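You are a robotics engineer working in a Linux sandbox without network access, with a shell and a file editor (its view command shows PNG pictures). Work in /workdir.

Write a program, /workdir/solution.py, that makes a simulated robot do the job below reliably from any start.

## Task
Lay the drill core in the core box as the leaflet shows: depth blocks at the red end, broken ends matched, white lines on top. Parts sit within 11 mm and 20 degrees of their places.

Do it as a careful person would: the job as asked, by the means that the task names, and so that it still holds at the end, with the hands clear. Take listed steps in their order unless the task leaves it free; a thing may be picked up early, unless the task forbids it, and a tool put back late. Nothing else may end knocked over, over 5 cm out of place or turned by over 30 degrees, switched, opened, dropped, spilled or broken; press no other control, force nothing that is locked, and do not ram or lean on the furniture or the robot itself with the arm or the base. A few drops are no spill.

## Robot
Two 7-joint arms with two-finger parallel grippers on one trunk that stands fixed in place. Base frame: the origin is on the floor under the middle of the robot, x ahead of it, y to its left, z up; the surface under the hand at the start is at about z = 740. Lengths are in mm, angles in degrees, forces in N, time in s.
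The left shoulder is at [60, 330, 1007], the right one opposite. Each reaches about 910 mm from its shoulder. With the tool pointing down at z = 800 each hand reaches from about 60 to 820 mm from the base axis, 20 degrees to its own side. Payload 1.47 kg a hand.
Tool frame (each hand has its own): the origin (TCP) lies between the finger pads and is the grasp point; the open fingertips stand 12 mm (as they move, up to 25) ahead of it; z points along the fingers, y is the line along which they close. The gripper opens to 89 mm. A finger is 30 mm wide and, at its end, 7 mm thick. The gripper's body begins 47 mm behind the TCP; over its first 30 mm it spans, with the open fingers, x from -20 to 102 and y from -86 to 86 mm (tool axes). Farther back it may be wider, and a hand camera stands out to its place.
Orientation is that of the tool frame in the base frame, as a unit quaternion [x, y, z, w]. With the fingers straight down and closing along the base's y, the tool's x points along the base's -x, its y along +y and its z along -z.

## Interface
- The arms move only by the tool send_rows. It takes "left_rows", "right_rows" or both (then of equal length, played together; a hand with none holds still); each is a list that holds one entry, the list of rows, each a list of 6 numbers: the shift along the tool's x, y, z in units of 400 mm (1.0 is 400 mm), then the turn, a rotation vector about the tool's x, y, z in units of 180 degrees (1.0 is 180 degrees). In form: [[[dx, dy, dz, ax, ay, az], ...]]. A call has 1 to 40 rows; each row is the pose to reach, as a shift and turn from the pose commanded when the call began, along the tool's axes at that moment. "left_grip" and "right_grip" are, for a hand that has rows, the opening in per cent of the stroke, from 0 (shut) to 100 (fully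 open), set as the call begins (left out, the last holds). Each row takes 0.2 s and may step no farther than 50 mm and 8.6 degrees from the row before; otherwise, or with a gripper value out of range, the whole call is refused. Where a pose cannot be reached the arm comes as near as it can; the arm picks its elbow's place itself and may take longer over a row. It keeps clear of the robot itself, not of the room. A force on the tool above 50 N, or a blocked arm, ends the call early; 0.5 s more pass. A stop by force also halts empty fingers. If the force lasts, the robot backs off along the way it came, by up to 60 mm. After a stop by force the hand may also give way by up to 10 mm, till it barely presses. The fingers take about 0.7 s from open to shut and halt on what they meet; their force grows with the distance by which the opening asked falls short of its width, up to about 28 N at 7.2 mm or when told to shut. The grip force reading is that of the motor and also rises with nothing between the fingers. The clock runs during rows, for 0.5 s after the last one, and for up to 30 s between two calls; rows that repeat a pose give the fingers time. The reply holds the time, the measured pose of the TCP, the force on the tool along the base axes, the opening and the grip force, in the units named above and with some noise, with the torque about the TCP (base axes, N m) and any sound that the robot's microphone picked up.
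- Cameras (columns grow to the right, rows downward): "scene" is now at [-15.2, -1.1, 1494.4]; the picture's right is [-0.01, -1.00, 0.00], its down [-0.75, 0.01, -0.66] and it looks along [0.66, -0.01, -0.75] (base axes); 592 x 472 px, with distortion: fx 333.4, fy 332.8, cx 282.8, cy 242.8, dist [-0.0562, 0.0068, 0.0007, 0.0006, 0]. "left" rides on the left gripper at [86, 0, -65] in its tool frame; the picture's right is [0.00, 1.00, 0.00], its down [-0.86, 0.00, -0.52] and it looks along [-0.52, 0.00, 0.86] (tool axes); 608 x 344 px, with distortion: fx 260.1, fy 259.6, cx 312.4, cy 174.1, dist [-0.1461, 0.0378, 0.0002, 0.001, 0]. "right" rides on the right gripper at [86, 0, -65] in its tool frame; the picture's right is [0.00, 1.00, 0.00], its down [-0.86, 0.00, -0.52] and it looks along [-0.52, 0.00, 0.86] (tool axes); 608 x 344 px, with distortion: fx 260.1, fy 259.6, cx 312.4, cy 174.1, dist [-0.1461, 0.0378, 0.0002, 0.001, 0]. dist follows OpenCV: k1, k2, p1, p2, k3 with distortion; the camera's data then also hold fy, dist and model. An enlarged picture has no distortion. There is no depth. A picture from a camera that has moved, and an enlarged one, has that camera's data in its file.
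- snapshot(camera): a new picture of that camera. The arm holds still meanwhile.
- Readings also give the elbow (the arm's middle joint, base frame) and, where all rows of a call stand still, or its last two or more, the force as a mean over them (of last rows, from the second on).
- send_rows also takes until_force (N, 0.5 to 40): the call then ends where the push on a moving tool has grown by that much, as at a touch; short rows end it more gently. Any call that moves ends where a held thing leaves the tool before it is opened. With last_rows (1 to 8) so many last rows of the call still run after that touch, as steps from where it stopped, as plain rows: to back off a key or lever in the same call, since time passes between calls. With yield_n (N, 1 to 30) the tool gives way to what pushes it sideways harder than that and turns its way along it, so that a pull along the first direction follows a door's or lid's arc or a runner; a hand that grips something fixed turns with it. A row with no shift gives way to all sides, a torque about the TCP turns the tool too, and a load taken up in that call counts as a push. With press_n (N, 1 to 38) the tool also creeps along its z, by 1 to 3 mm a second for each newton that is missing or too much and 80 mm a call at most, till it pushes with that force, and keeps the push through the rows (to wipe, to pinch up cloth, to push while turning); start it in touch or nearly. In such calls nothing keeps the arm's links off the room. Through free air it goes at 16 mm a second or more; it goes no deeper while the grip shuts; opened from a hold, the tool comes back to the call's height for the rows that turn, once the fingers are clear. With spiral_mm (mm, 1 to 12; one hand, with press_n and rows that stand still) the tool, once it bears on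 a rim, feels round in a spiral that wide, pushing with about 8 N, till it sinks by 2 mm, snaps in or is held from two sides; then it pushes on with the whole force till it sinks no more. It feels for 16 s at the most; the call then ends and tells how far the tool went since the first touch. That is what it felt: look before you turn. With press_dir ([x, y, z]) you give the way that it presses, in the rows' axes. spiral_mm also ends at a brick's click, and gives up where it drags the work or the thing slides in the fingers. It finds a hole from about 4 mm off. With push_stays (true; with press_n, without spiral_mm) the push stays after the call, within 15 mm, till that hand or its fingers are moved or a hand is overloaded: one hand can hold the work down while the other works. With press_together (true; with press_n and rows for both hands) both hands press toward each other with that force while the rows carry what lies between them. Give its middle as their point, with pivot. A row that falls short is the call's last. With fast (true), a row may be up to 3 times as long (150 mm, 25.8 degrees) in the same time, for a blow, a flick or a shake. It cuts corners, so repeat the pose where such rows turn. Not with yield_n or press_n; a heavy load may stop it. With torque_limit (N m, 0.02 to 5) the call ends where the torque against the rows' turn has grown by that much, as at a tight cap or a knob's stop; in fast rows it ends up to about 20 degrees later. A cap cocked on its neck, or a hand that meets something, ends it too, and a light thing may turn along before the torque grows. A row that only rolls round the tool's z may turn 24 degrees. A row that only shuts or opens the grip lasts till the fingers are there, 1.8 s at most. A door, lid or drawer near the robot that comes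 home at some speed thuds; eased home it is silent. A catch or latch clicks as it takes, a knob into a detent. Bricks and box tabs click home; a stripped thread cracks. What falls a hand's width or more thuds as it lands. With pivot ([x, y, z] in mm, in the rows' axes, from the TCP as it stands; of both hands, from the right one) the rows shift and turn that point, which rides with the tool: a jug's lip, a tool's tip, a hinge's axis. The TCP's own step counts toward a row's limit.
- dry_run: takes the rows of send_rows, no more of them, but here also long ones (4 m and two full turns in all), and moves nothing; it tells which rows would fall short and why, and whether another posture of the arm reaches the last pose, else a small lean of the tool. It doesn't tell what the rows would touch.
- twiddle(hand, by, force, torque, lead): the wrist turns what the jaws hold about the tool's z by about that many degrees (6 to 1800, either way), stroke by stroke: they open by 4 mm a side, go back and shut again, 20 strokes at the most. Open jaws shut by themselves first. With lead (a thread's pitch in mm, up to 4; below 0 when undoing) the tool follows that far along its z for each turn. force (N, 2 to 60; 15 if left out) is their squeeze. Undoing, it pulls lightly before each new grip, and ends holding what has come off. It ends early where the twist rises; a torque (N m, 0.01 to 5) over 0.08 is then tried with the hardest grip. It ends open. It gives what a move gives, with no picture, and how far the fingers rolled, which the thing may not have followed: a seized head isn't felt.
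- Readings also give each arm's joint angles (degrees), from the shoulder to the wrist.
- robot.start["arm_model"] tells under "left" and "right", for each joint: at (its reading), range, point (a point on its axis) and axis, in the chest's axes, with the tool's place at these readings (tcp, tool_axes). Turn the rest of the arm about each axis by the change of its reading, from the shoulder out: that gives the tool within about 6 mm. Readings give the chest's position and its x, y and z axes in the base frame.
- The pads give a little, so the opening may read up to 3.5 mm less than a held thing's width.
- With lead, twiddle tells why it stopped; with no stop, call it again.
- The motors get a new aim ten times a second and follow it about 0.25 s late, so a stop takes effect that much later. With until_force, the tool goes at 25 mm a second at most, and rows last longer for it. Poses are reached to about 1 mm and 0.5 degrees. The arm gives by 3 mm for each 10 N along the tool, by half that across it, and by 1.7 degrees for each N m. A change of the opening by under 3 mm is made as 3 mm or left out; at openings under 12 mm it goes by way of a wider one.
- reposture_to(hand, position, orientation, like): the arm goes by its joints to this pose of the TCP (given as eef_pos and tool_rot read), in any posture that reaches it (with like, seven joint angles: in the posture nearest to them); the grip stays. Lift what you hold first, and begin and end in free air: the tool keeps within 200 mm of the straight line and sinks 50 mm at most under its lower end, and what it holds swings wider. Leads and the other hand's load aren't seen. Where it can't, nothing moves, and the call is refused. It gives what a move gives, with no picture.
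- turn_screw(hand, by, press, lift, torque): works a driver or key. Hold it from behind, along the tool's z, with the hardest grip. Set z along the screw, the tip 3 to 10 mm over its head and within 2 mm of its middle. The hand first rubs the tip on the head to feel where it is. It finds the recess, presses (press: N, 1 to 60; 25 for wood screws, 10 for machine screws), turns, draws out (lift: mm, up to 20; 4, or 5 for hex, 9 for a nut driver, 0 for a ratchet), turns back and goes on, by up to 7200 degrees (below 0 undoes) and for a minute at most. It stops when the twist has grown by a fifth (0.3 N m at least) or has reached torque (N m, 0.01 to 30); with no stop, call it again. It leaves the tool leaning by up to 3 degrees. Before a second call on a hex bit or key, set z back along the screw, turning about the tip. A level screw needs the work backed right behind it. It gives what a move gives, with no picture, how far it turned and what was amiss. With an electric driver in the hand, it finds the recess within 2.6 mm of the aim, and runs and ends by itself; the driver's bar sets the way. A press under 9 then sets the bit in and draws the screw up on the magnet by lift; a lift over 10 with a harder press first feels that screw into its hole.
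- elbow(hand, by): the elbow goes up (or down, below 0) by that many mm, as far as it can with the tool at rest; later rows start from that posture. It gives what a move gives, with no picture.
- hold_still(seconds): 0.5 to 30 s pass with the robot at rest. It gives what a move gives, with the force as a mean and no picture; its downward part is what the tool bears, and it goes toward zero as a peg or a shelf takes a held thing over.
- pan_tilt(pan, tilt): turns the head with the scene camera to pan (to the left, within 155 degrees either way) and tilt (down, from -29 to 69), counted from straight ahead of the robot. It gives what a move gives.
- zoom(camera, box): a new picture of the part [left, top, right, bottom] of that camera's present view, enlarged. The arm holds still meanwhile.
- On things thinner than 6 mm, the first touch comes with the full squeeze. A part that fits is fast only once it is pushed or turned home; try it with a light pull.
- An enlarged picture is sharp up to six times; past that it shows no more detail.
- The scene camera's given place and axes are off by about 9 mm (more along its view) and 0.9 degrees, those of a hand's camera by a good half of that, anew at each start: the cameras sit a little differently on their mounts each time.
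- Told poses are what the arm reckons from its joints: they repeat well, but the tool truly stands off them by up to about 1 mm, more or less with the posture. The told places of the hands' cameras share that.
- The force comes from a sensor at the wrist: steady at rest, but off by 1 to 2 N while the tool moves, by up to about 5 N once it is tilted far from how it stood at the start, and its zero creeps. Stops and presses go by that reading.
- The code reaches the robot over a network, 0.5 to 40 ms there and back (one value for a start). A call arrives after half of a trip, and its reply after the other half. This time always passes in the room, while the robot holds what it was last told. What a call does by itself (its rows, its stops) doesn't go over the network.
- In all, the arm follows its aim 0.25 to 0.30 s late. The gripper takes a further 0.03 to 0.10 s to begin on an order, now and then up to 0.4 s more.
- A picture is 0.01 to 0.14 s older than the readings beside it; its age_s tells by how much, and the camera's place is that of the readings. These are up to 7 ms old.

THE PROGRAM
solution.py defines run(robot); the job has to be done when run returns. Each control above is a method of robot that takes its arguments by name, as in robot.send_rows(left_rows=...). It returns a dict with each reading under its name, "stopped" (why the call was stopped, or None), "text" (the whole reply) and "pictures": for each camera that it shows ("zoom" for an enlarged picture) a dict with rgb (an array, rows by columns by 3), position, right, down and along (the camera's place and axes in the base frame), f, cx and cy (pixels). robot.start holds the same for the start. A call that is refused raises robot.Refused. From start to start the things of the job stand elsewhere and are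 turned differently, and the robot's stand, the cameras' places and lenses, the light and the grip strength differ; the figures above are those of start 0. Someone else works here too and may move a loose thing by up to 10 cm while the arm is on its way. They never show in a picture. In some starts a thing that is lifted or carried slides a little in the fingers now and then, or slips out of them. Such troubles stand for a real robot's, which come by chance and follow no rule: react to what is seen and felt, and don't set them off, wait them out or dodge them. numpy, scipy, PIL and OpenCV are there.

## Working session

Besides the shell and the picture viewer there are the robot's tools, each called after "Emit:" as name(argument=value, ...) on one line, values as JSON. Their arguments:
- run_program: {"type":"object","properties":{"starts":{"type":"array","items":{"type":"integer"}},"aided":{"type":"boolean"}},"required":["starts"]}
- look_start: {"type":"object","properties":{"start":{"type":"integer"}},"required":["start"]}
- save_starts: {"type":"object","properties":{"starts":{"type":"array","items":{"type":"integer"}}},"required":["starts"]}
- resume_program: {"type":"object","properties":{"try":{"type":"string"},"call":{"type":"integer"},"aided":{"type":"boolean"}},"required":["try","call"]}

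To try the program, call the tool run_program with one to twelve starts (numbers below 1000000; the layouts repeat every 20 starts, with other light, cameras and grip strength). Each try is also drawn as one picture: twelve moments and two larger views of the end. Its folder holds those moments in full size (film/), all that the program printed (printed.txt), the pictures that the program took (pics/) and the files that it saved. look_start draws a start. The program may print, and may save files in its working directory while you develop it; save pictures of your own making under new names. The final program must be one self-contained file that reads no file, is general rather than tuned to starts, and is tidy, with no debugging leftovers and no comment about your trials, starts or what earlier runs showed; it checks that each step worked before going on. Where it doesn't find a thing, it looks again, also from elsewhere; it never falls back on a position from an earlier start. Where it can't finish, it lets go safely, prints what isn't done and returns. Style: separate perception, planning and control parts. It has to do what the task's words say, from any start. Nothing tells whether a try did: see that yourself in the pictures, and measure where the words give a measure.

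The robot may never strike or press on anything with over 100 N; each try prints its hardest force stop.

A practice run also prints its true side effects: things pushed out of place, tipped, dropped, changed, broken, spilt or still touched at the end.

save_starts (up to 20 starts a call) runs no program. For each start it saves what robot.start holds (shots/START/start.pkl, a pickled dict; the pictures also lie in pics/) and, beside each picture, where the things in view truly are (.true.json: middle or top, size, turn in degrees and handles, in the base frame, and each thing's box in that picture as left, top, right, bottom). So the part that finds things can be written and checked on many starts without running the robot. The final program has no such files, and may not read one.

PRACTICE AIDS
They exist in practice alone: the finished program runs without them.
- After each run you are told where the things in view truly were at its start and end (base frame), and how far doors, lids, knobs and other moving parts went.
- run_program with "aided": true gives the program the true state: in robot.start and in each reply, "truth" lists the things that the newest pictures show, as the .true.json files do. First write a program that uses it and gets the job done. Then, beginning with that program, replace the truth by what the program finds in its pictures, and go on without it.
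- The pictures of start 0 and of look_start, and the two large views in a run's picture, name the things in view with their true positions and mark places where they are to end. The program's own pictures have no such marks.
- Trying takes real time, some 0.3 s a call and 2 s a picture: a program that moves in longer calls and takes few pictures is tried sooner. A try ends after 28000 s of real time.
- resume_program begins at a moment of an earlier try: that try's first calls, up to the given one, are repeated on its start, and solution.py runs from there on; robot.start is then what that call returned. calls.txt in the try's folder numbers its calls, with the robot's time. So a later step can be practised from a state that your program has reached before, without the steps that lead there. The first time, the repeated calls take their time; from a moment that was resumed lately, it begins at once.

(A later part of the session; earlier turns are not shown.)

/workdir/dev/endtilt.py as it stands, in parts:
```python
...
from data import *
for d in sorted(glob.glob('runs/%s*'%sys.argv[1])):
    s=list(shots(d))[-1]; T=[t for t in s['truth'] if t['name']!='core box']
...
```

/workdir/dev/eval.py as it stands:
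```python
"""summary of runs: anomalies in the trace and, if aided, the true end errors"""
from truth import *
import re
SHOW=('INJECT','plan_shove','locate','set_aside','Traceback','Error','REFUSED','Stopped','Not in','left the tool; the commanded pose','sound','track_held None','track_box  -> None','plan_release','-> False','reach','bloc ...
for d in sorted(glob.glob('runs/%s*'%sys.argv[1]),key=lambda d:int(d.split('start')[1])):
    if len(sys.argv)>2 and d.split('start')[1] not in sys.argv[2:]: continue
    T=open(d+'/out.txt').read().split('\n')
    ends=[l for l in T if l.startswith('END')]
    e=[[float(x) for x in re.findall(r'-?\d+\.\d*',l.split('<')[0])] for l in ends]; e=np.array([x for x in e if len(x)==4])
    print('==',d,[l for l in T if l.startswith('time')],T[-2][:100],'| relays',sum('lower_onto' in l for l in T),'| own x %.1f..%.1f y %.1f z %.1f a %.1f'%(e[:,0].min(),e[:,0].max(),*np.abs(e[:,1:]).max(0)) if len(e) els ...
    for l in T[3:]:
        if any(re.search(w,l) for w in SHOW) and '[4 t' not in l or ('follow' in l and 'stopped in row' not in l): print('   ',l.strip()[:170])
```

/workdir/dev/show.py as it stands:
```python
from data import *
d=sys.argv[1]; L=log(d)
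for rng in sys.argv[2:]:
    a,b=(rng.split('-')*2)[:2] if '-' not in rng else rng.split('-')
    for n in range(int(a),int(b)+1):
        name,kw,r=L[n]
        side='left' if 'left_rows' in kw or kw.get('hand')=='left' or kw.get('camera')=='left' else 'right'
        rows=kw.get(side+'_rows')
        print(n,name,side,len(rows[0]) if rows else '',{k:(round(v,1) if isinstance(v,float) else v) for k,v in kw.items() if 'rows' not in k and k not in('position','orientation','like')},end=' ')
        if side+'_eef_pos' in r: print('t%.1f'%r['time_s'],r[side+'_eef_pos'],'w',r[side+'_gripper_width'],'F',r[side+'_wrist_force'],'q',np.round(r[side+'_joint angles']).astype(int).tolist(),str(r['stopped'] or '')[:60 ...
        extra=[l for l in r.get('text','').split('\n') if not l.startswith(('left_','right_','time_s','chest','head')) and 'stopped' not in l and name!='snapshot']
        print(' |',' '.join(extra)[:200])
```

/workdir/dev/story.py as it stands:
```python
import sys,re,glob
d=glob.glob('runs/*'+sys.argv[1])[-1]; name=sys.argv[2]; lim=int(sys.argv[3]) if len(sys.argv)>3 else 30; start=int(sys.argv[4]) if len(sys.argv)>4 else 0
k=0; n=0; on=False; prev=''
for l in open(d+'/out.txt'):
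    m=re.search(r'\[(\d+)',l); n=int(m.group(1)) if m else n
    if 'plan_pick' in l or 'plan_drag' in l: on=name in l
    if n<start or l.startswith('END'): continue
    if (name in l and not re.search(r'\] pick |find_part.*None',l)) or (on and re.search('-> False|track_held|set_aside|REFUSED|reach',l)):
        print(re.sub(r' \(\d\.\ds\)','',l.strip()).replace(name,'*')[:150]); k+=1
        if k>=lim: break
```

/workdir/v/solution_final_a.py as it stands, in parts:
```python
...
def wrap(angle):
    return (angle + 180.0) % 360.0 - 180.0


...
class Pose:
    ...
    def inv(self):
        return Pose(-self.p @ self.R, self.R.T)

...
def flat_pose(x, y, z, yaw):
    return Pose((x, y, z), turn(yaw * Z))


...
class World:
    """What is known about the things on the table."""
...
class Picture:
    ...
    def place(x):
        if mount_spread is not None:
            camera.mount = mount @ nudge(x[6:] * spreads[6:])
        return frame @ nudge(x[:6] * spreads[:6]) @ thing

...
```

```bash
cd /workdir && cat > dev/endsheet.py <<'E'
"""the last enlarged picture of each try of a run, on one sheet"""
import sys,glob,cv2,numpy as np
ims=[]
for d in sorted(glob.glob('runs/%s*'%sys.argv[1]),key=lambda d:int(d.split('start')[1])):
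    z=sorted(glob.glob(d+'/pics/*_zoom.png')); im=cv2.imread(z[-1])
    print(d,'zooms',[l.split()[1] for l in open(d+'/calls.txt') if 'zoom' in l],im.shape)
    h,w=im.shape[:2]; im=im[int(h*.18):int(h*.85),int(w*.03):int(w*.97)]
    im=cv2.resize(im,(640,int(640*im.shape[0]/im.shape[1])),interpolation=cv2.INTER_CUBIC); c=np.zeros((330,640,3),np.uint8); c[:min(330,len(im))]=im[:330]
    cv2.putText(c,d.split('start')[1],(5,25),0,.9,(0,0,255),2); ims.append(c)
for k in range(0,len(ims),6):
    s=ims[k:k+6]; s+=[np.zeros_like(s[0])]*(len(s)%2)
    cv2.imwrite('v/end%d.png'%(k//6),np.vstack([np.hstack(s[i:i+2]) for i in range(0,len(s),2)]))
E
python dev/endsheet.py 023
```

```text
runs/023_start100 zooms ['66.1', '593.0'] (476, 592, 3)
runs/023_start101 zooms ['68.8', '599.9'] (476, 592, 3)
runs/023_start102 zooms ['66.3', '149.4', '189.8', '704.5'] (476, 592, 3)
runs/023_start103 zooms ['66.5', '520.8'] (476, 592, 3)
runs/023_start104 zooms ['65.6', '580.0'] (476, 592, 3)
runs/023_start105 zooms ['61.2', '522.2'] (476, 592, 3)
runs/023_start106 zooms ['65.1', '580.1'] (476, 592, 3)
runs/023_start107 zooms ['61.0', '247.5', '417.3', '739.7', '1012.0'] (476, 592, 3)
runs/023_start108 zooms ['61.1', '587.6'] (476, 592, 3)
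runs/023_start109 zooms ['66.2', '622.5'] (476, 592, 3)
```

View /workdir/v/end0.png

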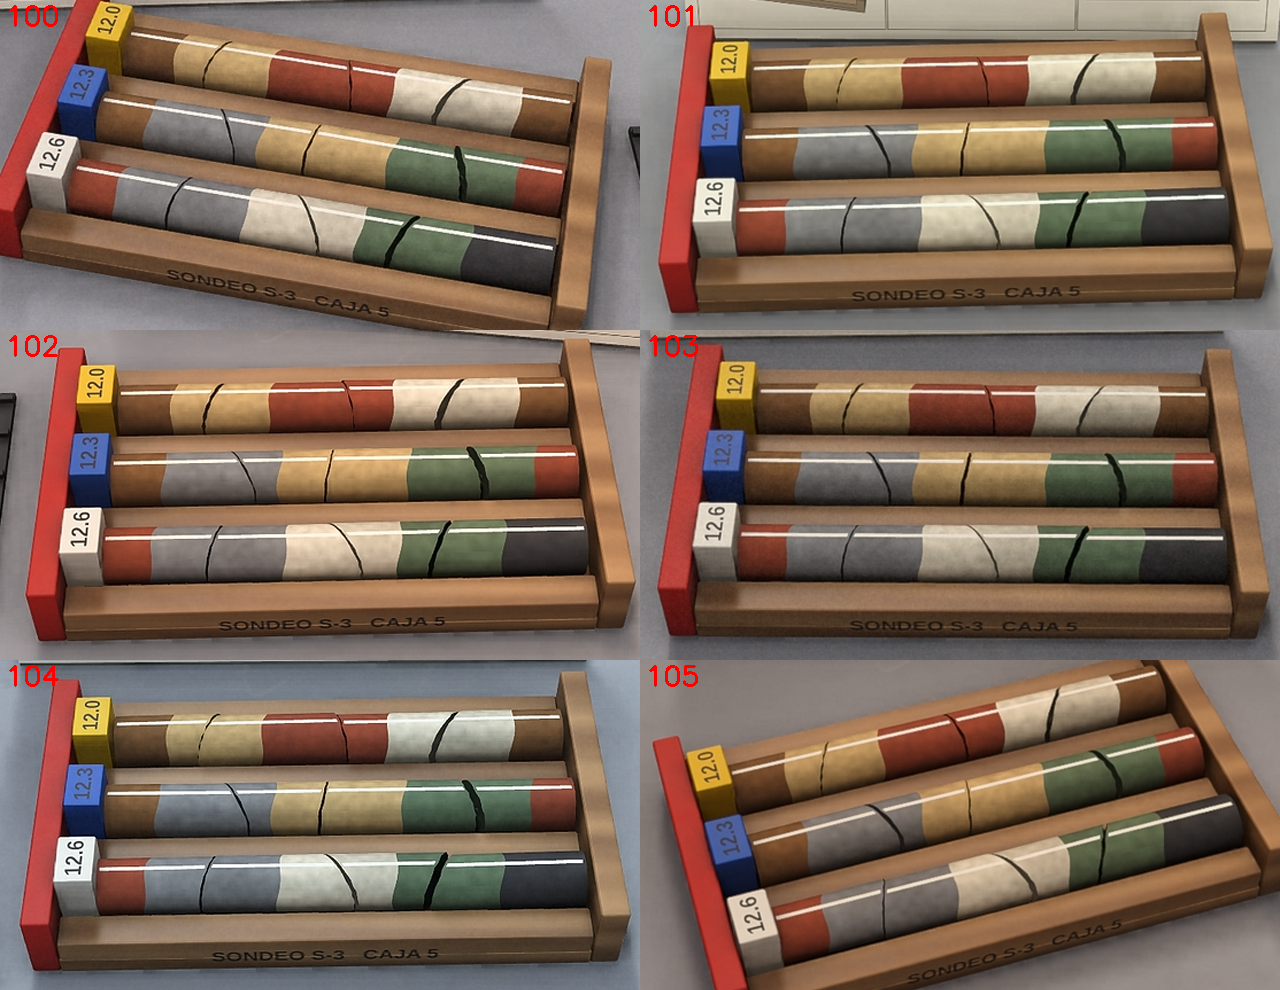

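View /workdir/v/end1.png

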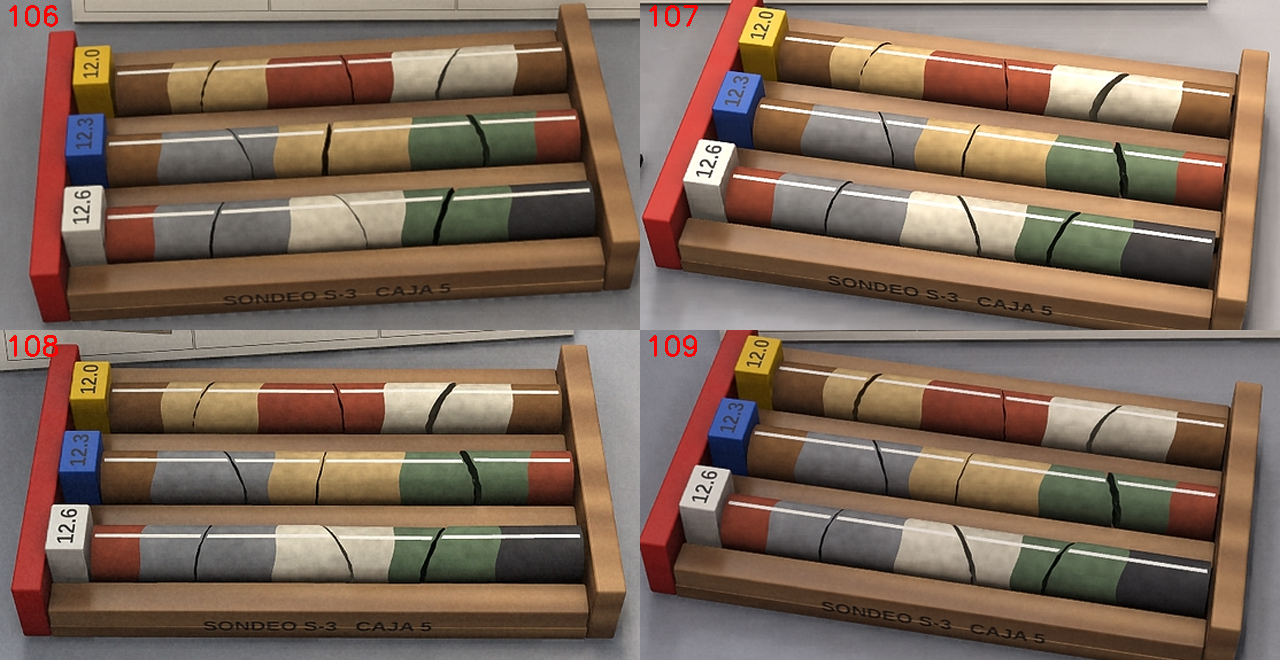

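```bash
cd /workdir && cat > dev/measure.py <<'E'
"""true end places (as told after a run) against the leaflet's places"""
import sys; sys.path.insert(0,'.')
import numpy as np, solution as S
for line in open(sys.argv[1]):
    name,*v=line.split(); v=np.array(v,float).reshape(-1,3); box=S.flat_pose(*v[0,:2],740,v[0,2])
    parts=S.World().parts
    e=np.array([np.r_[(box.inv@np.r_[p[:2],0])[:2]-q.place.p[:2],S.wrap(p[2]-v[0,2])] for p,q in zip(v[1:],parts)])
    print(name,len(e),'max off %.1f mm, max turn %.0f deg'%(np.hypot(e[:,0],e[:,1]).max(),np.abs(e[:,2]).max()))
E
cat > v/ends023.txt <<'E'
100 618 -37 -103 712 98 -103 702 50 -103 685 -19 -103 667 -101 -103 651 -165 -102 652 112 -103 638 55 -103 625 -7 -103 607 -84 -104 590 -159 -103 592 126 -103 581 77 -104 564 5 -103 549 -60 -103 533 -133 -102
101 665 2 -89 723 154 -89 726 105 -88 727 35 -89 728 -50 -89 729 -116 -89 663 155 -89 663 96 -89 665 31 -89 666 -48 -89 668 -124 -89 600 153 -89 601 103 -89 602 29 -89 604 -38 -88 606 -112 -88
102 586 8 -88 643 162 -88 645 113 -88 647 41 -88 650 -43 -89 652 -110 -88 582 160 -88 583 101 -88 586 38 -88 588 -41 -89 591 -118 -89 520 158 -88 522 109 -88 523 35 -88 526 -32 -88 529 -105 -88
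103 617 -10 -90 679 141 -89 679 92 -89 680 21 -90 679 -65 -90 680 -130 -90 616 143 -90 617 84 -90 618 21 -90 618 -60 -90 619 -136 -89 555 142 -90 556 92 -90 556 17 -90 557 -49 -89 556 -123 -89
104 607 8 -89 665 161 -89 668 111 -88 669 42 -88 669 -44 -89 672 -110 -89 604 160 -90 605 102 -90 606 38 -89 608 -41 -89 609 -119 -89 544 159 -89 544 110 -89 546 35 -89 547 -32 -89 547 -107 -88
105 583 0 -72 596 164 -72 610 118 -72 632 51 -72 658 -31 -72 679 -94 -72 536 145 -72 555 89 -71 575 27 -72 599 -48 -72 622 -121 -72 478 125 -72 494 79 -72 515 8 -72 536 -57 -71 559 -127 -72
106 642 18 -86 694 173 -86 697 123 -86 701 53 -86 707 -33 -86 712 -97 -86 631 171 -87 635 112 -87 639 50 -86 645 -31 -86 650 -108 -87 571 166 -86 573 116 -87 578 42 -86 583 -24 -86 587 -98 -86
107 630 25 -100 717 164 -100 710 116 -99 696 48 -100 682 -36 -100 670 -103 -100 656 175 -100 645 117 -100 635 55 -100 622 -23 -100 609 -99 -100 596 185 -100 587 137 -100 574 63 -99 563 -3 -100 550 -75 -100
108 598 -5 -91 662 146 -90 661 98 -90 660 27 -91 659 -58 -90 657 -125 -91 599 146 -91 599 88 -91 598 24 -91 597 -55 -91 597 -132 -91 537 148 -91 537 97 -91 536 23 -90 534 -45 -91 535 -118 -90
109 629 -5 -100 718 133 -100 709 86 -100 697 15 -101 680 -69 -100 670 -134 -101 658 145 -100 647 87 -100 635 25 -100 621 -53 -100 607 -129 -100 598 156 -101 587 107 -101 574 34 -101 561 -33 -101 548 -105 -101
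E
python dev/measure.py v/ends023.txt
cat > dev/before_zoom.py <<'E'
"""the hand pictures just before each mid-run enlarged picture"""
import sys,glob,cv2,numpy as np,os
rows=[]
for r in sys.argv[1:]:
    P=sorted(glob.glob('runs/%s/pics/*.png'%r),key=lambda p:int(os.path.basename(p).split('_')[0]))
    Zs=[i for i,p in enumerate(P) if 'zoom' in p][1:-1]
    for i in Zs:
        row=[]
        for p in P[i-4:i+1]:
            im=cv2.resize(cv2.imread(p),(380,215),interpolation=cv2.INTER_AREA); cv2.putText(im,r[-3:]+' '+os.path.basename(p)[:-4],(4,16),0,.55,(0,0,255),2); row.append(im)
        rows.append(np.hstack(row))
cv2.imwrite('v/a.png',np.vstack(rows))
E
python dev/before_zoom.py 023_start102 023_start107
```

```text
100 15 max off 8.5 mm, max turn 1 deg
101 15 max off 6.6 mm, max turn 1 deg
102 15 max off 7.9 mm, max turn 1 deg
103 15 max off 6.1 mm, max turn 1 deg
104 15 max off 6.5 mm, max turn 1 deg
105 15 max off 6.6 mm, max turn 1 deg
106 15 max off 7.2 mm, max turn 1 deg
107 15 max off 6.6 mm, max turn 1 deg
108 15 max off 6.8 mm, max turn 1 deg
109 15 max off 6.2 mm, max turn 1 deg
```

View /workdir/v/a.png

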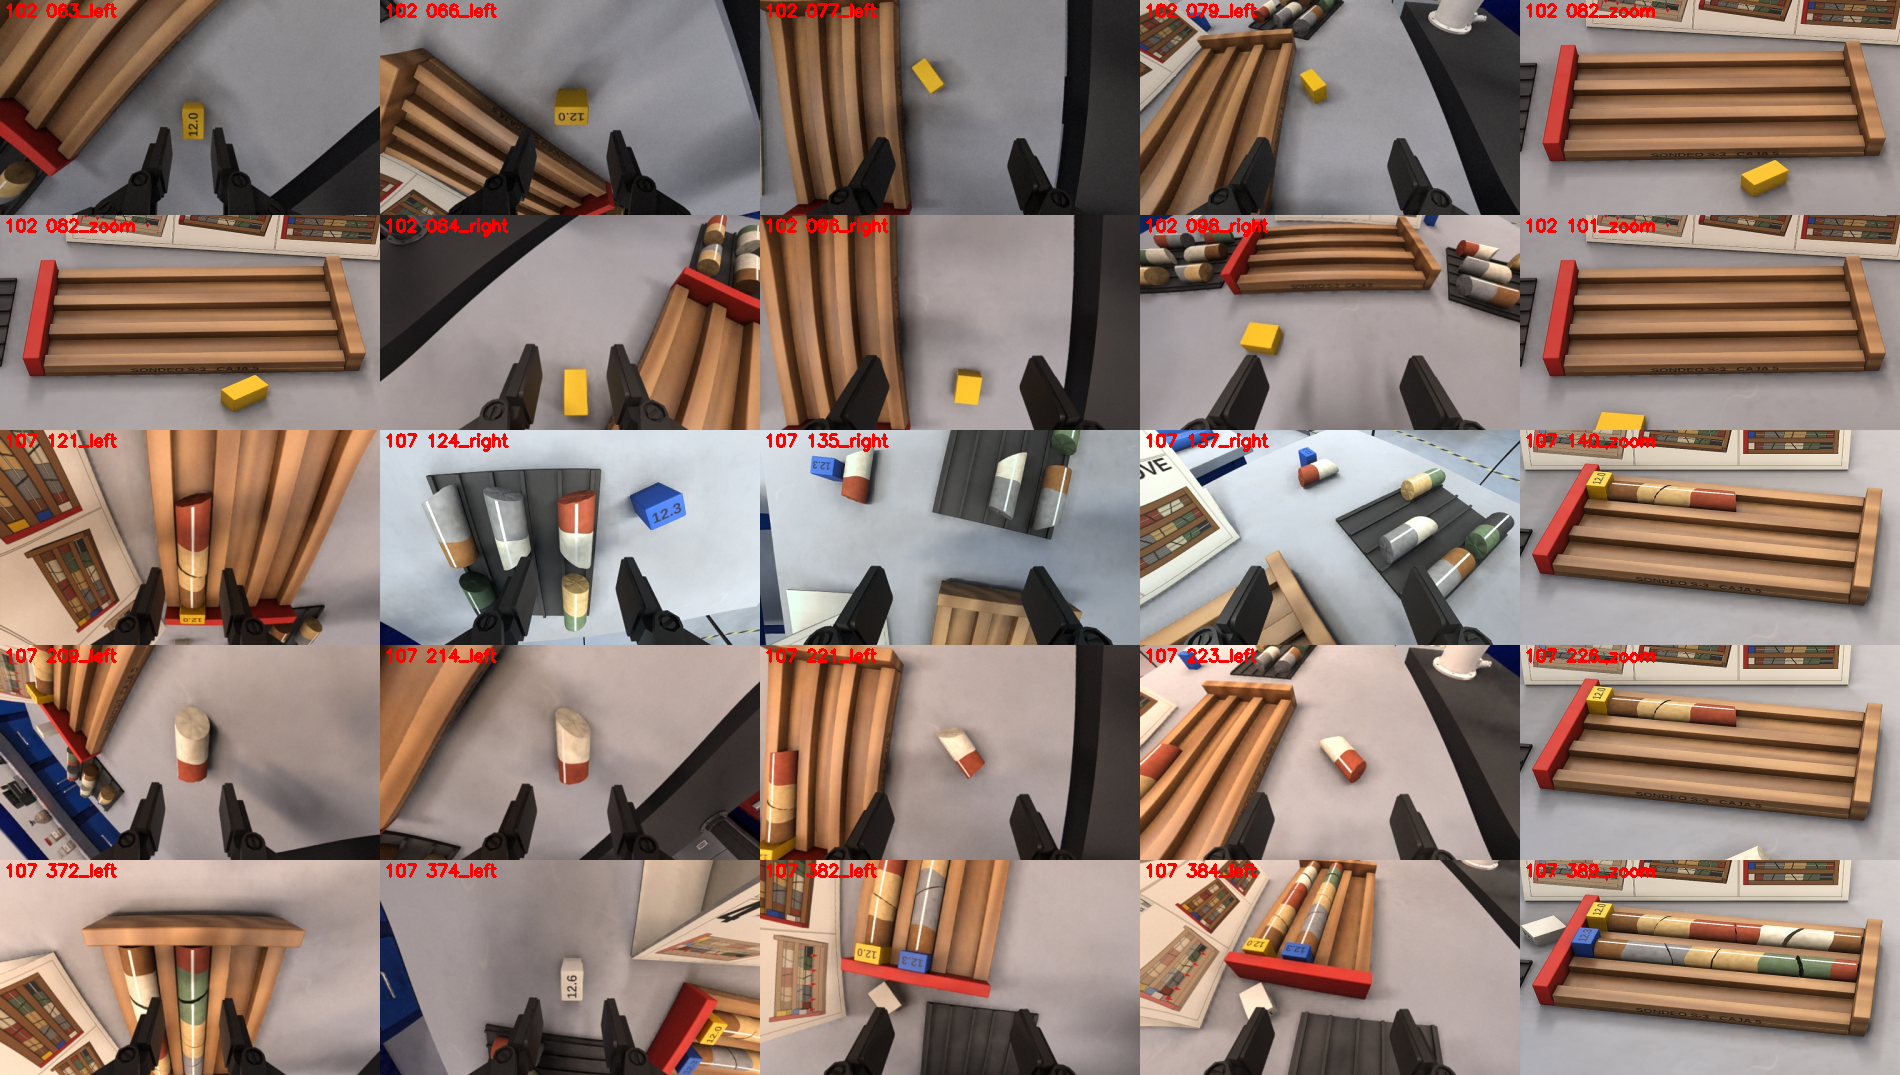

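```bash
cd /workdir && cat > dev/measure.py <<'E'
"""true end places (as told after a run) against the leaflet's places"""
import sys; sys.path.insert(0,'.')
import numpy as np, solution as S
np.set_printoptions(precision=1,suppress=True,linewidth=200)
parts=S.World().parts
mid=np.array([(abs(q.slopes[1])-abs(q.slopes[0]))*S.RADIUS/2 for q in parts]); print('outline middle - axis middle',mid)
for line in open(sys.argv[1]):
    name,*v=line.split(); v=np.array(v,float).reshape(-1,3); box=S.flat_pose(*v[0,:2],740,v[0,2])
    e=np.array([np.r_[(box.inv@np.r_[p[:2],0])[:2]-q.place.p[:2],S.wrap(p[2]-v[0,2])] for p,q in zip(v[1:],parts)])
    if len(sys.argv)>2: print(name,'raw x',e[:,0])
    e[:,0]-=mid
    print(name,len(e),'along %.1f..%.1f across %.1f, max off %.1f mm, max turn %.0f deg'%(e[:,0].min(),e[:,0].max(),np.abs(e[:,1]).max(),np.hypot(e[:,0],e[:,1]).max(),np.abs(e[:,2]).max()))
E
python dev/measure.py v/ends023.txt raw | head -9; python dev/measure.py v/ends023.txt; grep -n -i "mid\|slope" dev/truth.py | head
```

```text
outline middle - axis middle [ 0.   4.  -1.7  3.5 -5.8  0.   4.8 -2.9  1.3 -3.2  0.   2.8  2.8 -1.2 -4.4]
100 raw x [-0.7  2.7 -3.6 -0.5 -8.4 -0.8  2.7 -5.8 -2.4 -4.9 -1.   1.1 -0.1 -4.7 -6. ]
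100 15 along -4.0..-0.7 across 1.6, max off 4.0 mm, max turn 1 deg
101 raw x [ 1.   4.5 -2.9  1.3 -6.6 -1.   2.8 -4.  -0.7 -4.1 -0.1  1.8  0.6 -3.7 -5.7]
101 15 along -2.6..1.0 across 1.9, max off 2.7 mm, max turn 1 deg
102 raw x [ 0.1  3.5 -1.9  1.4 -5.4 -0.   3.8 -5.  -1.7 -4.  -0.2  0.7 -0.5 -4.8 -7.8]
102 15 along -3.6..0.3 across 2.1, max off 3.8 mm, max turn 1 deg
103 raw x [ 1.   4.4 -2.   3.2 -5.6 -1.   2.8 -6.  -0.7 -4.1  0.   1.9  1.7 -3.6 -5.7]
103 15 along -3.1..1.0 across 2.5, max off 3.5 mm, max turn 1 deg
outline middle - axis middle [ 0.   4.  -1.7  3.5 -5.8  0.   4.8 -2.9  1.3 -3.2  0.   2.8  2.8 -1.2 -4.4]
100 15 along -4.0..-0.7 across 1.6, max off 4.0 mm, max turn 1 deg
101 15 along -2.6..1.0 across 1.9, max off 2.7 mm, max turn 1 deg
102 15 along -3.6..0.3 across 2.1, max off 3.8 mm, max turn 1 deg
103 15 along -3.1..1.0 across 2.5, max off 3.5 mm, max turn 1 deg
104 15 along -3.0..0.5 across 2.1, max off 3.1 mm, max turn 1 deg
105 15 along -2.8..0.7 across 2.3, max off 2.8 mm, max turn 1 deg
106 15 along -4.3..1.5 across 2.0, max off 4.3 mm, max turn 1 deg
107 15 along -4.3..0.3 across 1.5, max off 4.3 mm, max turn 1 deg
108 15 along -3.4..1.0 across 1.6, max off 3.4 mm, max turn 1 deg
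109 15 along -3.4..0.6 across 4.0, max off 4.2 mm, max turn 1 deg
11:        pose = pose @ Pose(X*RADIUS*(abs(part.slopes[0])-abs(part.slopes[1]))/2)
```

```bash
cd /workdir && python dev/story.py 022_start57 "brown-tan piece" 70 | cut -c1-190; cat dev/pics.py | head -20
```

```text
[35] find_part * -> F(<[ 537.9 -415.6  764.9] y-90 t0> 0.87 219)
[97] plan_pick * -> T(28 right [90.5 20.   0. ] w35/57 a0 final)
[100] track_lying * -> <[ 537.6 -416.4  763.6] y-89 t0>
[105] INJECT drop of * at [ 590.7 -209.8  858.9] (7/19)
[107 t228] set_aside
[108 t229] locate * [ 614.8 -111.4  836.1] right
[113] find_part * -> F(<[ 525.8 -216.2  758. ] y-1 t112> 0.94 116)
[115] plan_pick * -> None
[115] plan_shove * -> S(212 right [ 474.  -214.9  774.7] [-1.4  0.  -0. ] way [164.9  -4.1  -0. ] push)
[115 t245] shove * S(212 right [ 474.  -214.9  774.7] [-1.4  0.  -0. ] way [164.9  -4.1  -0. ] push)
[123 t269] locate * [ 608.3 -218.2  758. ] right
[127] find_part * -> F(<[ 596.1 -217.8  758. ] y-5 t113> 0.94 166)
[127] plan_pick * -> None
[127] plan_shove * -> S(0 right [ 594.7 -216.7  800. ] [ 0.  0. -0.] way [34.8 -9.3  0. ] drag)
[127 t276] shove * S(0 right [ 594.7 -216.7  800. ] [ 0.  0. -0.] way [34.8 -9.3  0. ] drag)
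[132 t294] locate * [ 613.5 -222.4  758. ] right
[136] find_part * -> F(<[ 598.6 -216.3  757.8] y-12 t114> 0.93 164)
[136] plan_pick * -> None
[136] plan_shove * -> S(0 right [ 597.1 -215.7  799.9] [ 0.  0. -0.] way [34.8 -9.3  0. ] drag)
[136 t301] shove * S(0 right [ 597.1 -215.7  799.9] [ 0.  0. -0.] way [34.8 -9.3  0. ] drag)
[141 t319] locate * [ 615.9 -220.9  757.8] right
[145] find_part * -> F(<[ 598.9 -216.3  757.7] y-12 t115> 0.93 164)
[145] plan_pick * -> None
[145] plan_shove * -> S(0 right [ 597.4 -215.7  799.8] [ 0.  0. -0.] way [34.8 -9.3  0. ] drag)
[145 t326] shove * S(0 right [ 597.4 -215.7  799.8] [ 0.  0. -0.] way [34.8 -9.3  0. ] drag)
[150 t344] locate * [ 616.2 -220.9  757.7] right
[154] find_part * -> F(<[ 599.5 -216.3  757.6] y-13 t115> 0.93 163)
[154] plan_pick * -> None
[154] plan_shove * -> S(0 right [ 598.  -215.7  799.6] [ 0.  0. -0.] way [34.8 -9.3  0. ] drag)
[154 t352] shove * S(0 right [ 598.  -215.7  799.6] [ 0.  0. -0.] way [34.8 -9.3  0. ] drag)
[159 t370] locate * [ 616.8 -220.9  757.6] right
[163] find_part * -> F(<[ 600.2 -216.5  757.3] y-13 t112> 0.93 165)
[163] plan_pick * -> None
[163] plan_shove * -> S(0 right [ 598.7 -216.   799.2] [ 0.  0. -0.] way [34.8 -9.3  0. ] drag)
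[163 t377] shove * S(0 right [ 598.7 -216.   799.2] [ 0.  0. -0.] way [34.8 -9.3  0. ] drag)
[168 t395] locate * [ 617.6 -221.2  757.3] right
[172] find_part * -> F(<[ 600.6 -216.3  757.6] y-13 t115> 0.93 163)
[546] plan_pick * -> None
[546] plan_shove * -> S(0 right [ 599.1 -215.8  799.7] [ 0.  0. -0.] way [34.8 -9.3  0. ] drag)
[546 t1128] shove * S(0 right [ 599.1 -215.8  799.7] [ 0.  0. -0.] way [34.8 -9.3  0. ] drag)
[551 t1144] locate * [ 618.  -221.   757.6] right
[555] find_part * -> F(<[ 616.7 -218.5  757.7] y-18 t114> 0.93 171)
[555] plan_pick * -> None
[555] plan_shove * -> S(0 right [ 615.2 -218.3  799.6] [ 0.  0. -0.] way [34.8 -9.3  0. ] drag)
[555 t1151] shove * S(0 right [ 615.2 -218.3  799.6] [ 0.  0. -0.] way [34.8 -9.3  0. ] drag)
[560 t1169] locate * [ 634.1 -223.1  757.7] right
[564] find_part * -> F(<[ 624.2 -219.4  757.6] y-21 t114> 0.95 172)
[564] plan_pick * -> None
[564] plan_shove * -> S(0 right [ 624.  -217.   799.4] [ 0.  0. -0.] way [ 25.5 -25.5   0. ] drag)
[564 t1176] shove * S(0 right [ 624.  -217.   799.4] [ 0.  0. -0.] way [ 25.5 -25.5   0. ] drag)
[569 t1194] locate * [ 636.9 -232.1  757.6] right
[573] find_part * -> F(<[ 625.6 -220.1  757.7] y-22 t115> 0.95 176)
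[573] plan_pick * -> None
[573] plan_shove * -> S(0 right [ 623.9 -220.1  799.7] [ 0.  0. -0.] way [34.8 -9.3  0. ] drag)
[573 t1201] shove * S(0 right [ 623.9 -220.1  799.7] [ 0.  0. -0.] way [34.8 -9.3  0. ] drag)
[578 t1219] locate * [ 642.9 -224.7  757.7] right
[582] find_part * -> F(<[ 635.2 -221.   757.5] y-26 t113> 0.95 173)
[582] plan_pick * -> T(78 right [45.8 10.  22.8] w35/45 a0 <[400.    0.  757.4] y-134 t90>)
[583] right hand out of reach, approached as far as the arm can: row 25 (row 25: joint 6 at its end (1 is at the shoulder); short by 3.0 mm and 3.0 de
[584] right hand out of reach, approached as far as the arm can: row 2 (row 2: joint 6 at its end (1 is at the shoulder); short by 6.0 mm and 7.0 degr
[588] track_lying * -> <[ 635.6 -221.1  758.3] y-25 t113>
[594] track_held [ 1.   0.4 -0.4] [-0. -0.  0.]
[599] track_lying * -> <[400.3   0.  757.6] y-133 t90>
[599] plan_pick * -> T(65 left [-44.2   0.  -30. ] w35/57 a0 <[400.    0.  757.4] y-44 t30>)
[604] track_lying * -> <[402.7  -0.5 757.6] y-134 t90>
[606] left hand out of reach, approached as far as the arm can: row 2 (row 2: joint 3 at its end (1 is at the shoulder); short by 6.0 mm and 0.0 degre
-> False
[607 t1291] locate * [402.7  -0.5 757.6] left
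[613] find_part * -> F(<[401.7  -0.5 758. ] y-134 t89> 0.89 209)
[613] plan_pick * -> T(61 right [45.8  0.  30. ] w35/57 a0 <[400.    0.  757.4] y-134 t30>)
"""pics.py run:call run:call ... -> montage of the picture taken at (or just after) each call"""
from data import *
ims=[]
for a in sys.argv[1:]:
    d,ns=a.split(':'); d=glob.glob('runs/*'+d)[-1] if not os.path.exists(d) else d; S=shots(d)
    for n in ns.split(','):
        s=next(s for s in S if s['n']>=int(n)); im=cv2.imread(s['file']); im=cv2.resize(im,(608,344)) if s['key'] in('left','right') else cv2.resize(im,None,fx=min(608/im.shape[1],344/im.shape[0]),fy=min(608/im.shape[1],344/im.shape[0]))
        im=cv2.copyMakeBorder(im,0,344-im.shape[0],0,608-im.shape[1],0); cv2.putText(im,'%s #%d %s'%(d[5:],s['n'],s['cam']),(5,18),0,.55,(0,255,255),2); ims.append(im)
mont(ims,3,'v/a.png')
```

```bash
cd /workdir && python dev/eval.py 022 69 | cut -c1-170 | head -70
```

```text
== runs/022_start69 ['time 1282.7 calls 608 cpu 212'] The core is laid. | relays 10 | own x -6.2..1.5 y 1.7 z 1.7 a 2.4
    [42] INJECT drop of yellow block at [410.6  14.5 856.1] (15/18)
    [44 t108] set_aside
    [45 t109] locate yellow block [400.   -0.5 831.2] left
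    [75] stopped in row 5 (left hand): the held thing left the tool; the commanded pose is now the measured one
    [75 t173] set_aside
    [76 t174] locate yellow block [397.5  -1.1 823.8] left
    [89 t211] locate yellow block [419.2  -0.4 757.9] left
    [100] INJECT drop of yellow block at [405.   -1.5 844.8] (7/26)
    [102 t233] set_aside
    [103 t235] locate yellow block [400.   -4.5 823.1] left
    [132] INJECT drop of yellow block at [707.5 120.  866.5] (18/21)
    [134 t306] set_aside
    [135 t307] locate yellow block [717.  130.2 843.1] left
    [164] stopped in row 4 (right hand): the held thing left the tool; the commanded pose is now the measured one
    [164 t395] set_aside
    [165 t397] locate yellow block [398.3   4.  825.7] right
    [212] INJECT drop of brown-tan piece at [705.9  80.8 864.1] (18/19)
    [214 t516] set_aside
    [215 t517] locate brown-tan piece [708.   81.2 837.7] right
    [427] stopped in row 10 (left hand): the held thing left the tool; the commanded pose is now the measured one
    [427 t925] set_aside
    [428 t926] locate cream-green piece [540.7 291.1 833.3] left
    [434 t940] locate yellow block [717.8 129.6 775.2]
    [438 t947] locate tan-red piece [695.2   9.7 770. ]
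    [482] stopped in row 8 (right hand): the held thing left the tool; the commanded pose is now the measured one
    [482 t1050] set_aside
    [483 t1051] locate cream-green piece [522.  -26.3 832.5] right
    -> False
    -> False
    -> False
    [513 t1101] set_aside
    [518 t1112] locate grey-tan piece [365.8   0.7 758.6] right
    -> False
    -> False
```

```bash
cd /workdir && python dev/show.py runs/022_start57 116-123 | cut -c1-260; python dev/pics.py 022_start57:110,112,124,126,135,581; echo; grep -n -B6 -A3 -- "-> False" runs/022_start69/out.txt | cut -c1-200 | head -70
```

```text
116 send_rows right 9 {} t251.7 [520.3, -420.0, 980.2] w 88.7 F [-0.2, -0.4, 0.0] q [84, -27, -84, 114, -29, 72, 11]  | right joints allow a turn about the tool's z of: [180.0, -210.0]
117 reposture_to right  {'hand': 'right'} t254.3 [520.1, -420.1, 979.3] w 88.7 F [-0.1, -0.2, 0.1] q [-10, 0, -2, 115, 0, 65, -11]  | 
118 send_rows right 10 {'right_grip': 0.0} t256.9 [474.3, -214.2, 843.2] w 0.0 F [-0.1, -0.5, -0.2] q [4, 3, 12, 136, -1, 41, 17]  | right joints allow a turn about the tool's z of: [150.0, -190.0]
119 send_rows right 3 {} t258.0 [473.9, -215.4, 815.3] w 0.0 F [-0.1, -0.3, 0.1] q [-2, 7, 17, 137, -4, 36, 20]  | right joints allow a turn about the tool's z of: [160.0, -200.0]
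120 send_rows right 18 {'until_force': 3.0} t262.1 [474.5, -215.0, 775.0] w 0.0 F [-0.4, -0.4, 0.1] q [0, 13, 15, 137, -8, 30, 22]  | right joints allow a turn about the tool's z of: [160.0, -230.0]
121 send_rows right 34 {'until_force': 10.0} t266.1 [545.2, -216.0, 774.0] w 0.0 F [-0.2, -0.2, 0.2] q [0, 24, 13, 122, -9, 36, 21] stopped in row 17 (right hand): the force on the tool change | right joints allow a turn about the tool's z of: [200.0, -230.0]
122 send_rows right 2 {} t267.1 [541.3, -216.9, 774.0] w 0.0 F [-0.1, -0.2, 0.0] q [0, 23, 13, 123, -9, 36, 21]  | right joints allow a turn about the tool's z of: [200.0, -230.0]
123 send_rows right 6 {} t268.8 [540.3, -216.5, 842.0] w 0.0 F [-0.2, -0.5, -0.2] q [-1, 15, 15, 121, -6, 45, 19]  | right joints allow a turn about the tool's z of: [160.0, -230.0]

416-[500] track_held [-0.9  0.2 -4.9] [ 0. -0. -0.]
417-[500] track_box  -> <[629.4  -8.1 739.9] y-100 t0> (0.0s)
418-[500 t1086] lower_into_box 
419-  [500] track_lying brown-grey piece -> <[647.9  94.5 769.6] y-100 t0> (0.0s)
420-  [500] track_lying tan-green piece -> None (0.1s)
421-  [502] follow right short by [  0.7  -0.6 -40. ] 0.3deg: stopped in row 5 (right hand): the force on the tool changed by as muc
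422:  -> False
423-[505] track_held [0.4 0.1 0.1] [ 0. -0.  0.]
424-[505] track_box  -> <[629.4  -6.6 739.7] y-100 t0> (0.0s)
425-[505 t1092] lower_into_box 
426-  [505] track_lying brown-grey piece -> <[647.7  94.3 769.6] y-100 t0> (0.0s)
427-  [505] track_lying tan-green piece -> None (0.1s)
428-  [507] follow right short by [ -0.4  -0.7 -40.1] 0.1deg: stopped in row 5 (right hand): the force on the tool changed by as muc
429:  -> False
430-[510] track_held [ 0.1  0.1 -0.2] [0. 0. 0.]
431-[510] track_box  -> <[629.8  -5.5 739.6] y-100 t0> (0.0s)
432-[510 t1097] lower_into_box 
433-  [510] track_lying brown-grey piece -> <[647.9  94.2 769.6] y-100 t0> (0.0s)
434-  [510] track_lying tan-green piece -> None (0.1s)
435-  [512] follow right short by [  0.5  -0.3 -39.8] 0.1deg: stopped in row 5 (right hand): the force on the tool changed by as muc
436:  -> False
437-[513 t1101] set_aside 
438-  [514 t1104] lower_onto <[365.    0.  757.5] y-100 t0>
439-    [515] follow right short by [ -0.7  -0.7 -11.1] 0.0deg: stopped in row 19 (right hand): the force on the tool changed by as mu
--
463-[534] track_held [ 0.2 -1.   1. ] [-0. -0. -0.]
464-[534] track_box  -> <[628.6  -5.7 739.9] y-100 t0> (0.0s)
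465-[534 t1152] lower_into_box 
466-  [534] track_lying brown-grey piece -> None (0.1s)
467-  [534] track_lying tan-green piece -> <[620.6 -55.3 769.5] y-100 t0> (0.0s)
468-  [536] follow left short by [ -0.4  -0.6 -40. ] 0.1deg: stopped in row 5 (left hand): the force on the tool changed by as much
469:  -> False
470-[539] track_held [-0.   0.1  0. ] [ 0. -0. -0.]
471-[539] track_box  -> <[628.5  -6.1 739.9] y-100 t0> (0.0s)
472-[539 t1158] lower_into_box 
473-  [539] track_lying brown-grey piece -> None (0.1s)
474-  [539] track_lying tan-green piece -> <[620.7 -55.2 769.5] y-100 t0> (0.0s)
475-  [541] follow left short by [  0.1   0.2 -39.7] 0.2deg: stopped in row 5 (left hand): the force on the tool changed by as much
476:  -> False
477-[544] track_held [0.3 0.  0.1] [-0.  0.  0.]
478-[544] track_box  -> <[628.5  -6.5 740. ] y-100 t0> (0.0s)
479-[544 t1163] lower_into_box 
```

View /workdir/v/a.png

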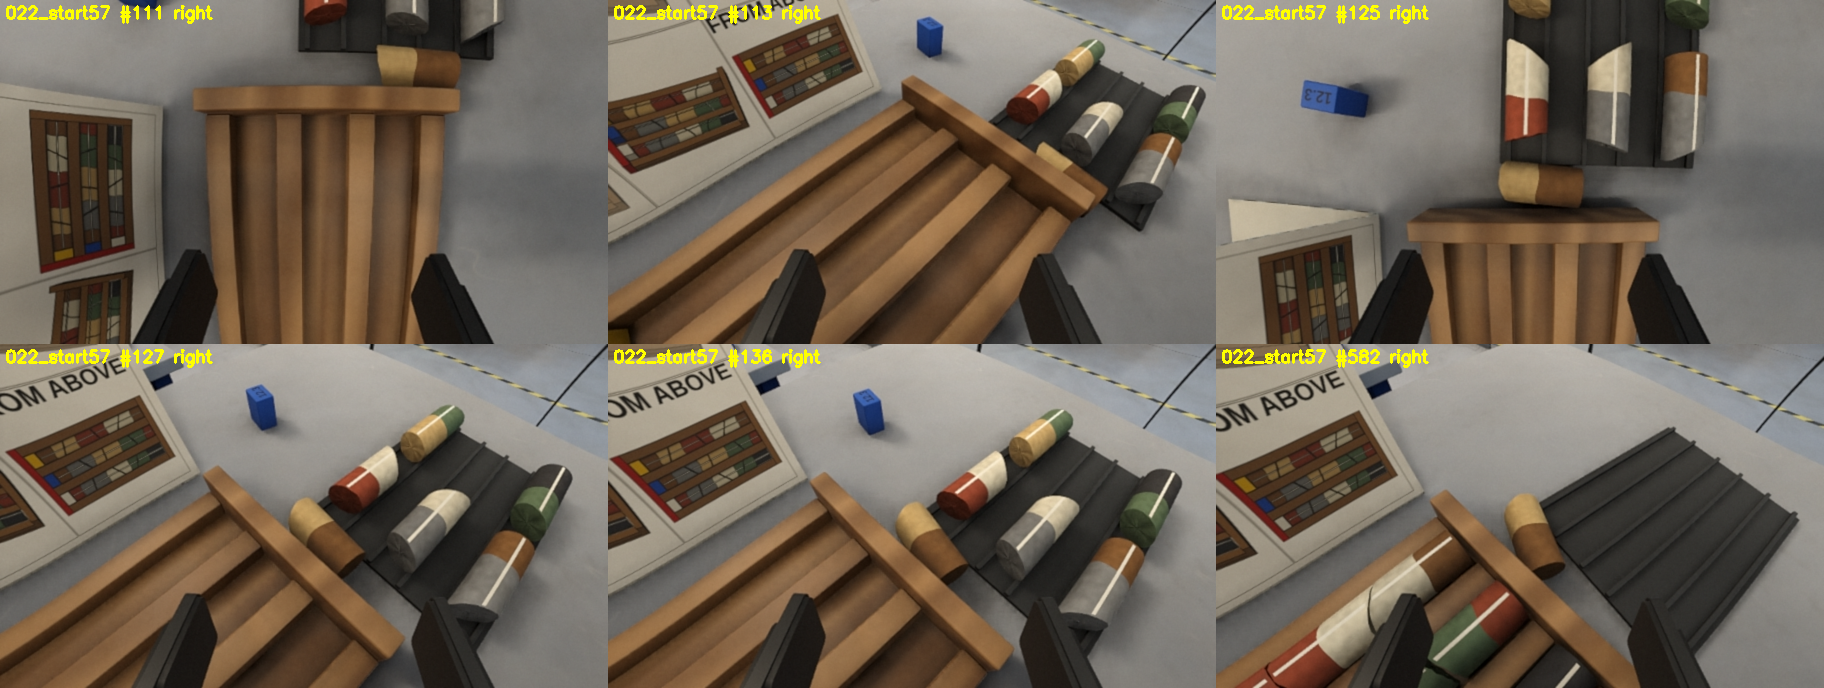

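```bash
cd /workdir && sed -n 372,412p runs/022_start69/out.txt | cut -c1-170; echo ...; sed -n 440,462p runs/022_start69/out.txt | cut -c1-170;  echo ...; sed -n 479,520p runs/022_start69/out.txt | cut -c1-170; python dev/pics.py 022_start69:485,489,493,500,534,544
```

```text
  [459] track_lying cream-green piece -> <[404.    1.9 757.3] y-54 t90> (0.1s)
[459] plan_pick cream-green piece -> T(65 left [-55.1   0.   30. ] w35/57 a0 <[400.    0.  757.4] y-55 t30>) (0.5s)
[461] reposture left True [-32.4  -0.7  21.3 115.4   0.1  65.1 -11. ] -> [-32.4  -0.6  21.3 115.5   0.   65.  -11.1]
[463] track_lying cream-green piece -> <[403.9   1.1 757.5] y-54 t90> (0.0s)
[463 t1012] pick left cream-green piece
  -> True
[469] track_held [-0.2 -1.5 -0.1] [ 0.  0. -0.]
[469 t1022] lower_onto <[400.    0.  757.4] y-55 t30>
  [470] follow left short by [ 3.8  3.  -9.3] 0.3deg: stopped in row 20 (left hand): the force on the tool changed by as muc
  -> True
[470 t1027] let_go 
  [474] track_lying cream-green piece -> <[399.2  -0.7 757.2] y-54 t30> (0.0s)
[474] plan_pick cream-green piece -> T(65 right [79.9  0.   0. ] w35/57 a0 final) (0.4s)
[477] track_lying cream-green piece -> <[400.9   1.4 757.2] y-55 t22> (0.0s)
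[477 t1041] pick right cream-green piece
  -> True
   [482] stopped in row 8 (right hand): the held thing left the tool; the commanded pose is now the measured one
[482] follow right short by [ 35.  -18.2   5.1] 14.0deg: stopped in row 8 (right hand): the held thing left the tool; the comma
[482 t1050] set_aside 
  [483 t1051] locate cream-green piece [522.  -26.3 832.5] right
    [488] track_lying grey-tan piece -> <[633.9  25.1 768.9] y-99 t0> (0.2s)
    [488] track_lying tan-green piece -> <[623.4 -51.7 769.1] y-100 t0> (0.2s)
    [488] track_lying grey-cream piece -> <[574.3  33.7 768.1] y-100 t0> (0.2s)
    [488] find_part cream-green piece -> F(<[468.6 -43.6 754.3] y-97 t133> 0.81 172) (1.2s)
[488 t1063] inspect 
  [490] reposture right True [ 80.8 -19.  -84.5 114.9 -20.2  68.1   4.2] -> [ -5.7  -0.7  -5.4 115.6   0.   64.9 -11.1]
  [492] track_box  -> <[629.5  -4.2 740. ] y-100 t0> (0.0s)
  [492] track_lying yellow block -> <[716.5 134.7 775. ] y-99 t0> (0.1s)
  [492] track_lying brown-tan piece -> <[710.9  91.4 769.3] y-99 t0> (0.1s)
  [492] track_lying tan-red piece -> <[695.4  14.9 769.3] y-100 t0> (0.1s)
  [492] track_lying red-cream piece -> <[681.1 -67.2 769.4] y-100 t0> (0.0s)
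  [492] track_lying cream-brown piece -> <[ 668.2 -140.7  769.4] y-100 t0> (0.0s)
  [492] track_lying blue block -> <[655.7 147.  775. ] y-100 t0> (0.0s)
  [492] track_lying brown-grey piece -> <[645.2  94.4 769.4] y-100 t0> (0.0s)
  [492] track_lying grey-tan piece -> <[634.8  24.9 769.4] y-100 t0> (0.0s)
  [492] track_lying tan-green piece -> <[621.7 -51.4 769.3] y-100 t0> (0.0s)
  [492] track_lying green-red piece -> <[ 606.6 -132.   769.4] y-100 t0> (0.0s)
  [492] track_lying white block -> <[594.  157.2 775. ] y-97 t0> (0.0s)
  [492] track_lying red-grey piece -> <[586.7 111.  769.4] y-99 t0> (0.0s)
  [492] track_lying grey-cream piece -> <[572.6  33.  769.3] y-100 t0> (0.0s)
[492] plan_pick grey-tan piece -> T(3 right [79.9  0.   0. ] w35/57 a0 final) (0.0s)
...
    -> True
  [515 t1108] let_go 
    [518 t1112] locate grey-tan piece [365.8   0.7 758.6] right
      [524] track_lying cream-green piece -> <[470.9 -42.7 756.4] y-97 t135> (0.1s)
      [524] find_part grey-tan piece -> F(<[364.8   1.5 756.2] y-100 t0> 0.84 224) (1.1s)
[524 t1130] inspect 
  [526] track_box  -> <[629.6  -4.2 740. ] y-100 t0> (0.0s)
  [526] track_lying yellow block -> <[716.6 134.7 775. ] y-99 t0> (0.1s)
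  [526] track_lying brown-tan piece -> <[710.7  91.4 769.4] y-99 t0> (0.1s)
  [526] track_lying tan-red piece -> <[695.5  15.  769.3] y-100 t0> (0.1s)
  [526] track_lying red-cream piece -> <[681.1 -67.2 769.4] y-100 t0> (0.0s)
  [526] track_lying cream-brown piece -> <[ 668.3 -140.6  769.4] y-100 t0> (0.0s)
  [526] track_lying blue block -> <[655.8 147.1 775. ] y-100 t0> (0.0s)
  [526] track_lying brown-grey piece -> <[646.7  94.6 769.4] y-100 t0> (0.0s)
  [526] track_lying tan-green piece -> <[621.7 -51.6 769.3] y-100 t0> (0.0s)
  [526] track_lying green-red piece -> <[ 606.6 -132.   769.4] y-100 t0> (0.0s)
  [526] track_lying white block -> <[594.1 157.2 775. ] y-97 t0> (0.1s)
  [526] track_lying red-grey piece -> <[586.7 111.1 769.4] y-99 t0> (0.0s)
  [526] track_lying grey-cream piece -> <[572.7  33.  769.3] y-100 t0> (0.0s)
[526] plan_pick grey-tan piece -> T(2 left [-100.3    0.    -0. ] w35/57 a0 final) (0.0s)
[528] track_lying grey-tan piece -> <[362.5  -1.  757.4] y-100 t0> (0.0s)
[528 t1143] pick left grey-tan piece
  -> True
...
[544 t1163] lower_into_box 
  [544] track_lying brown-grey piece -> None (0.1s)
  [544] track_lying tan-green piece -> <[620.7 -55.3 769.5] y-100 t0> (0.0s)
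  [546] follow left short by [-0.8  0.2 -6.6] 0.2deg: stopped in row 18 (left hand): the force on the tool changed by as muc
  -> True
[546 t1168] let_go 
  [550] track_lying grey-tan piece -> <[634.   21.5 769.4] y-100 t0> (0.0s)
[550] plan_pick cream-green piece -> T(47 left [-55.1   0.   30. ] w35/57 a0 <[400.    0.  757.4] y125 t90>) (3.4s)
[553] track_lying cream-green piece -> <[468.8 -44.  757.7] y-97 t136> (0.0s)
[553 t1183] pick left cream-green piece
  -> True
[559] track_held [-0.1  0.1 -1.2] [ 0.  0. -0.]
[559 t1196] lower_onto <[400.    0.  757.4] y125 t90>
  [560] follow left short by [  4.6   3.4 -10.1] 0.4deg: stopped in row 19 (left hand): the force on the tool changed by as muc
  -> True
[560 t1200] let_go 
  [564] track_lying cream-green piece -> <[400.7   0.3 757.3] y125 t90> (0.0s)
[564] plan_pick cream-green piece -> T(65 left [-55.1   0.   30. ] w35/57 a0 <[400.    0.  757.4] y125 t30>) (0.8s)
[566] track_lying cream-green piece -> <[400.8  -0.3 757.4] y125 t90> (0.0s)
[566 t1208] pick left cream-green piece
  -> True
[572] track_held [-0.1  1.3 -0.1] [0. 0. 0.]
[572 t1218] lower_onto <[400.    0.  757.4] y125 t30>
  [573] follow left short by [ 3.8  2.  -9.2] 0.4deg: stopped in row 19 (left hand): the force on the tool changed by as muc
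  -> True
[573 t1222] let_go 
  [577] track_lying cream-green piece -> <[398.8  -0.1 757.1] y126 t30> (0.0s)
[577] plan_pick cream-green piece -> T(67 left [79.9  0.   0. ] w35/57 a0 final) (0.3s)
[579] track_lying cream-green piece -> <[398.7  -0.8 757.4] y126 t23> (0.0s)
[579 t1230] pick left cream-green piece
  -> True
[585] track_held [1.4 0.  0.7] [0. 0. 0.]
[585] track_box  -> <[629.8  -6.  739. ] y-100 t0> (0.0s)
[585 t1241] lower_into_box 
  [585] track_lying grey-cream piece -> <[573.1  31.7 769.5] y-100 t0> (0.0s)
  [587] follow left short by [-0.3  0.4 -4.8] 0.6deg: stopped in row 20 (left hand): the force on the tool changed by as muc
  -> True
[587 t1247] let_go 
  [591] track_lying cream-green piece -> <[560.5 -37.9 769.4] y-99 t0> (0.0s)
[591] plan_pick green-black piece -> T(2 right [80.  0.  0.] w35/57 a0 final) (0.0s)
[594] track_lying green-black piece -> <[ 493.9 -413.5  763.3] y-89 t0> (0.0s)
[594 t1260] pick right green-black piece
```

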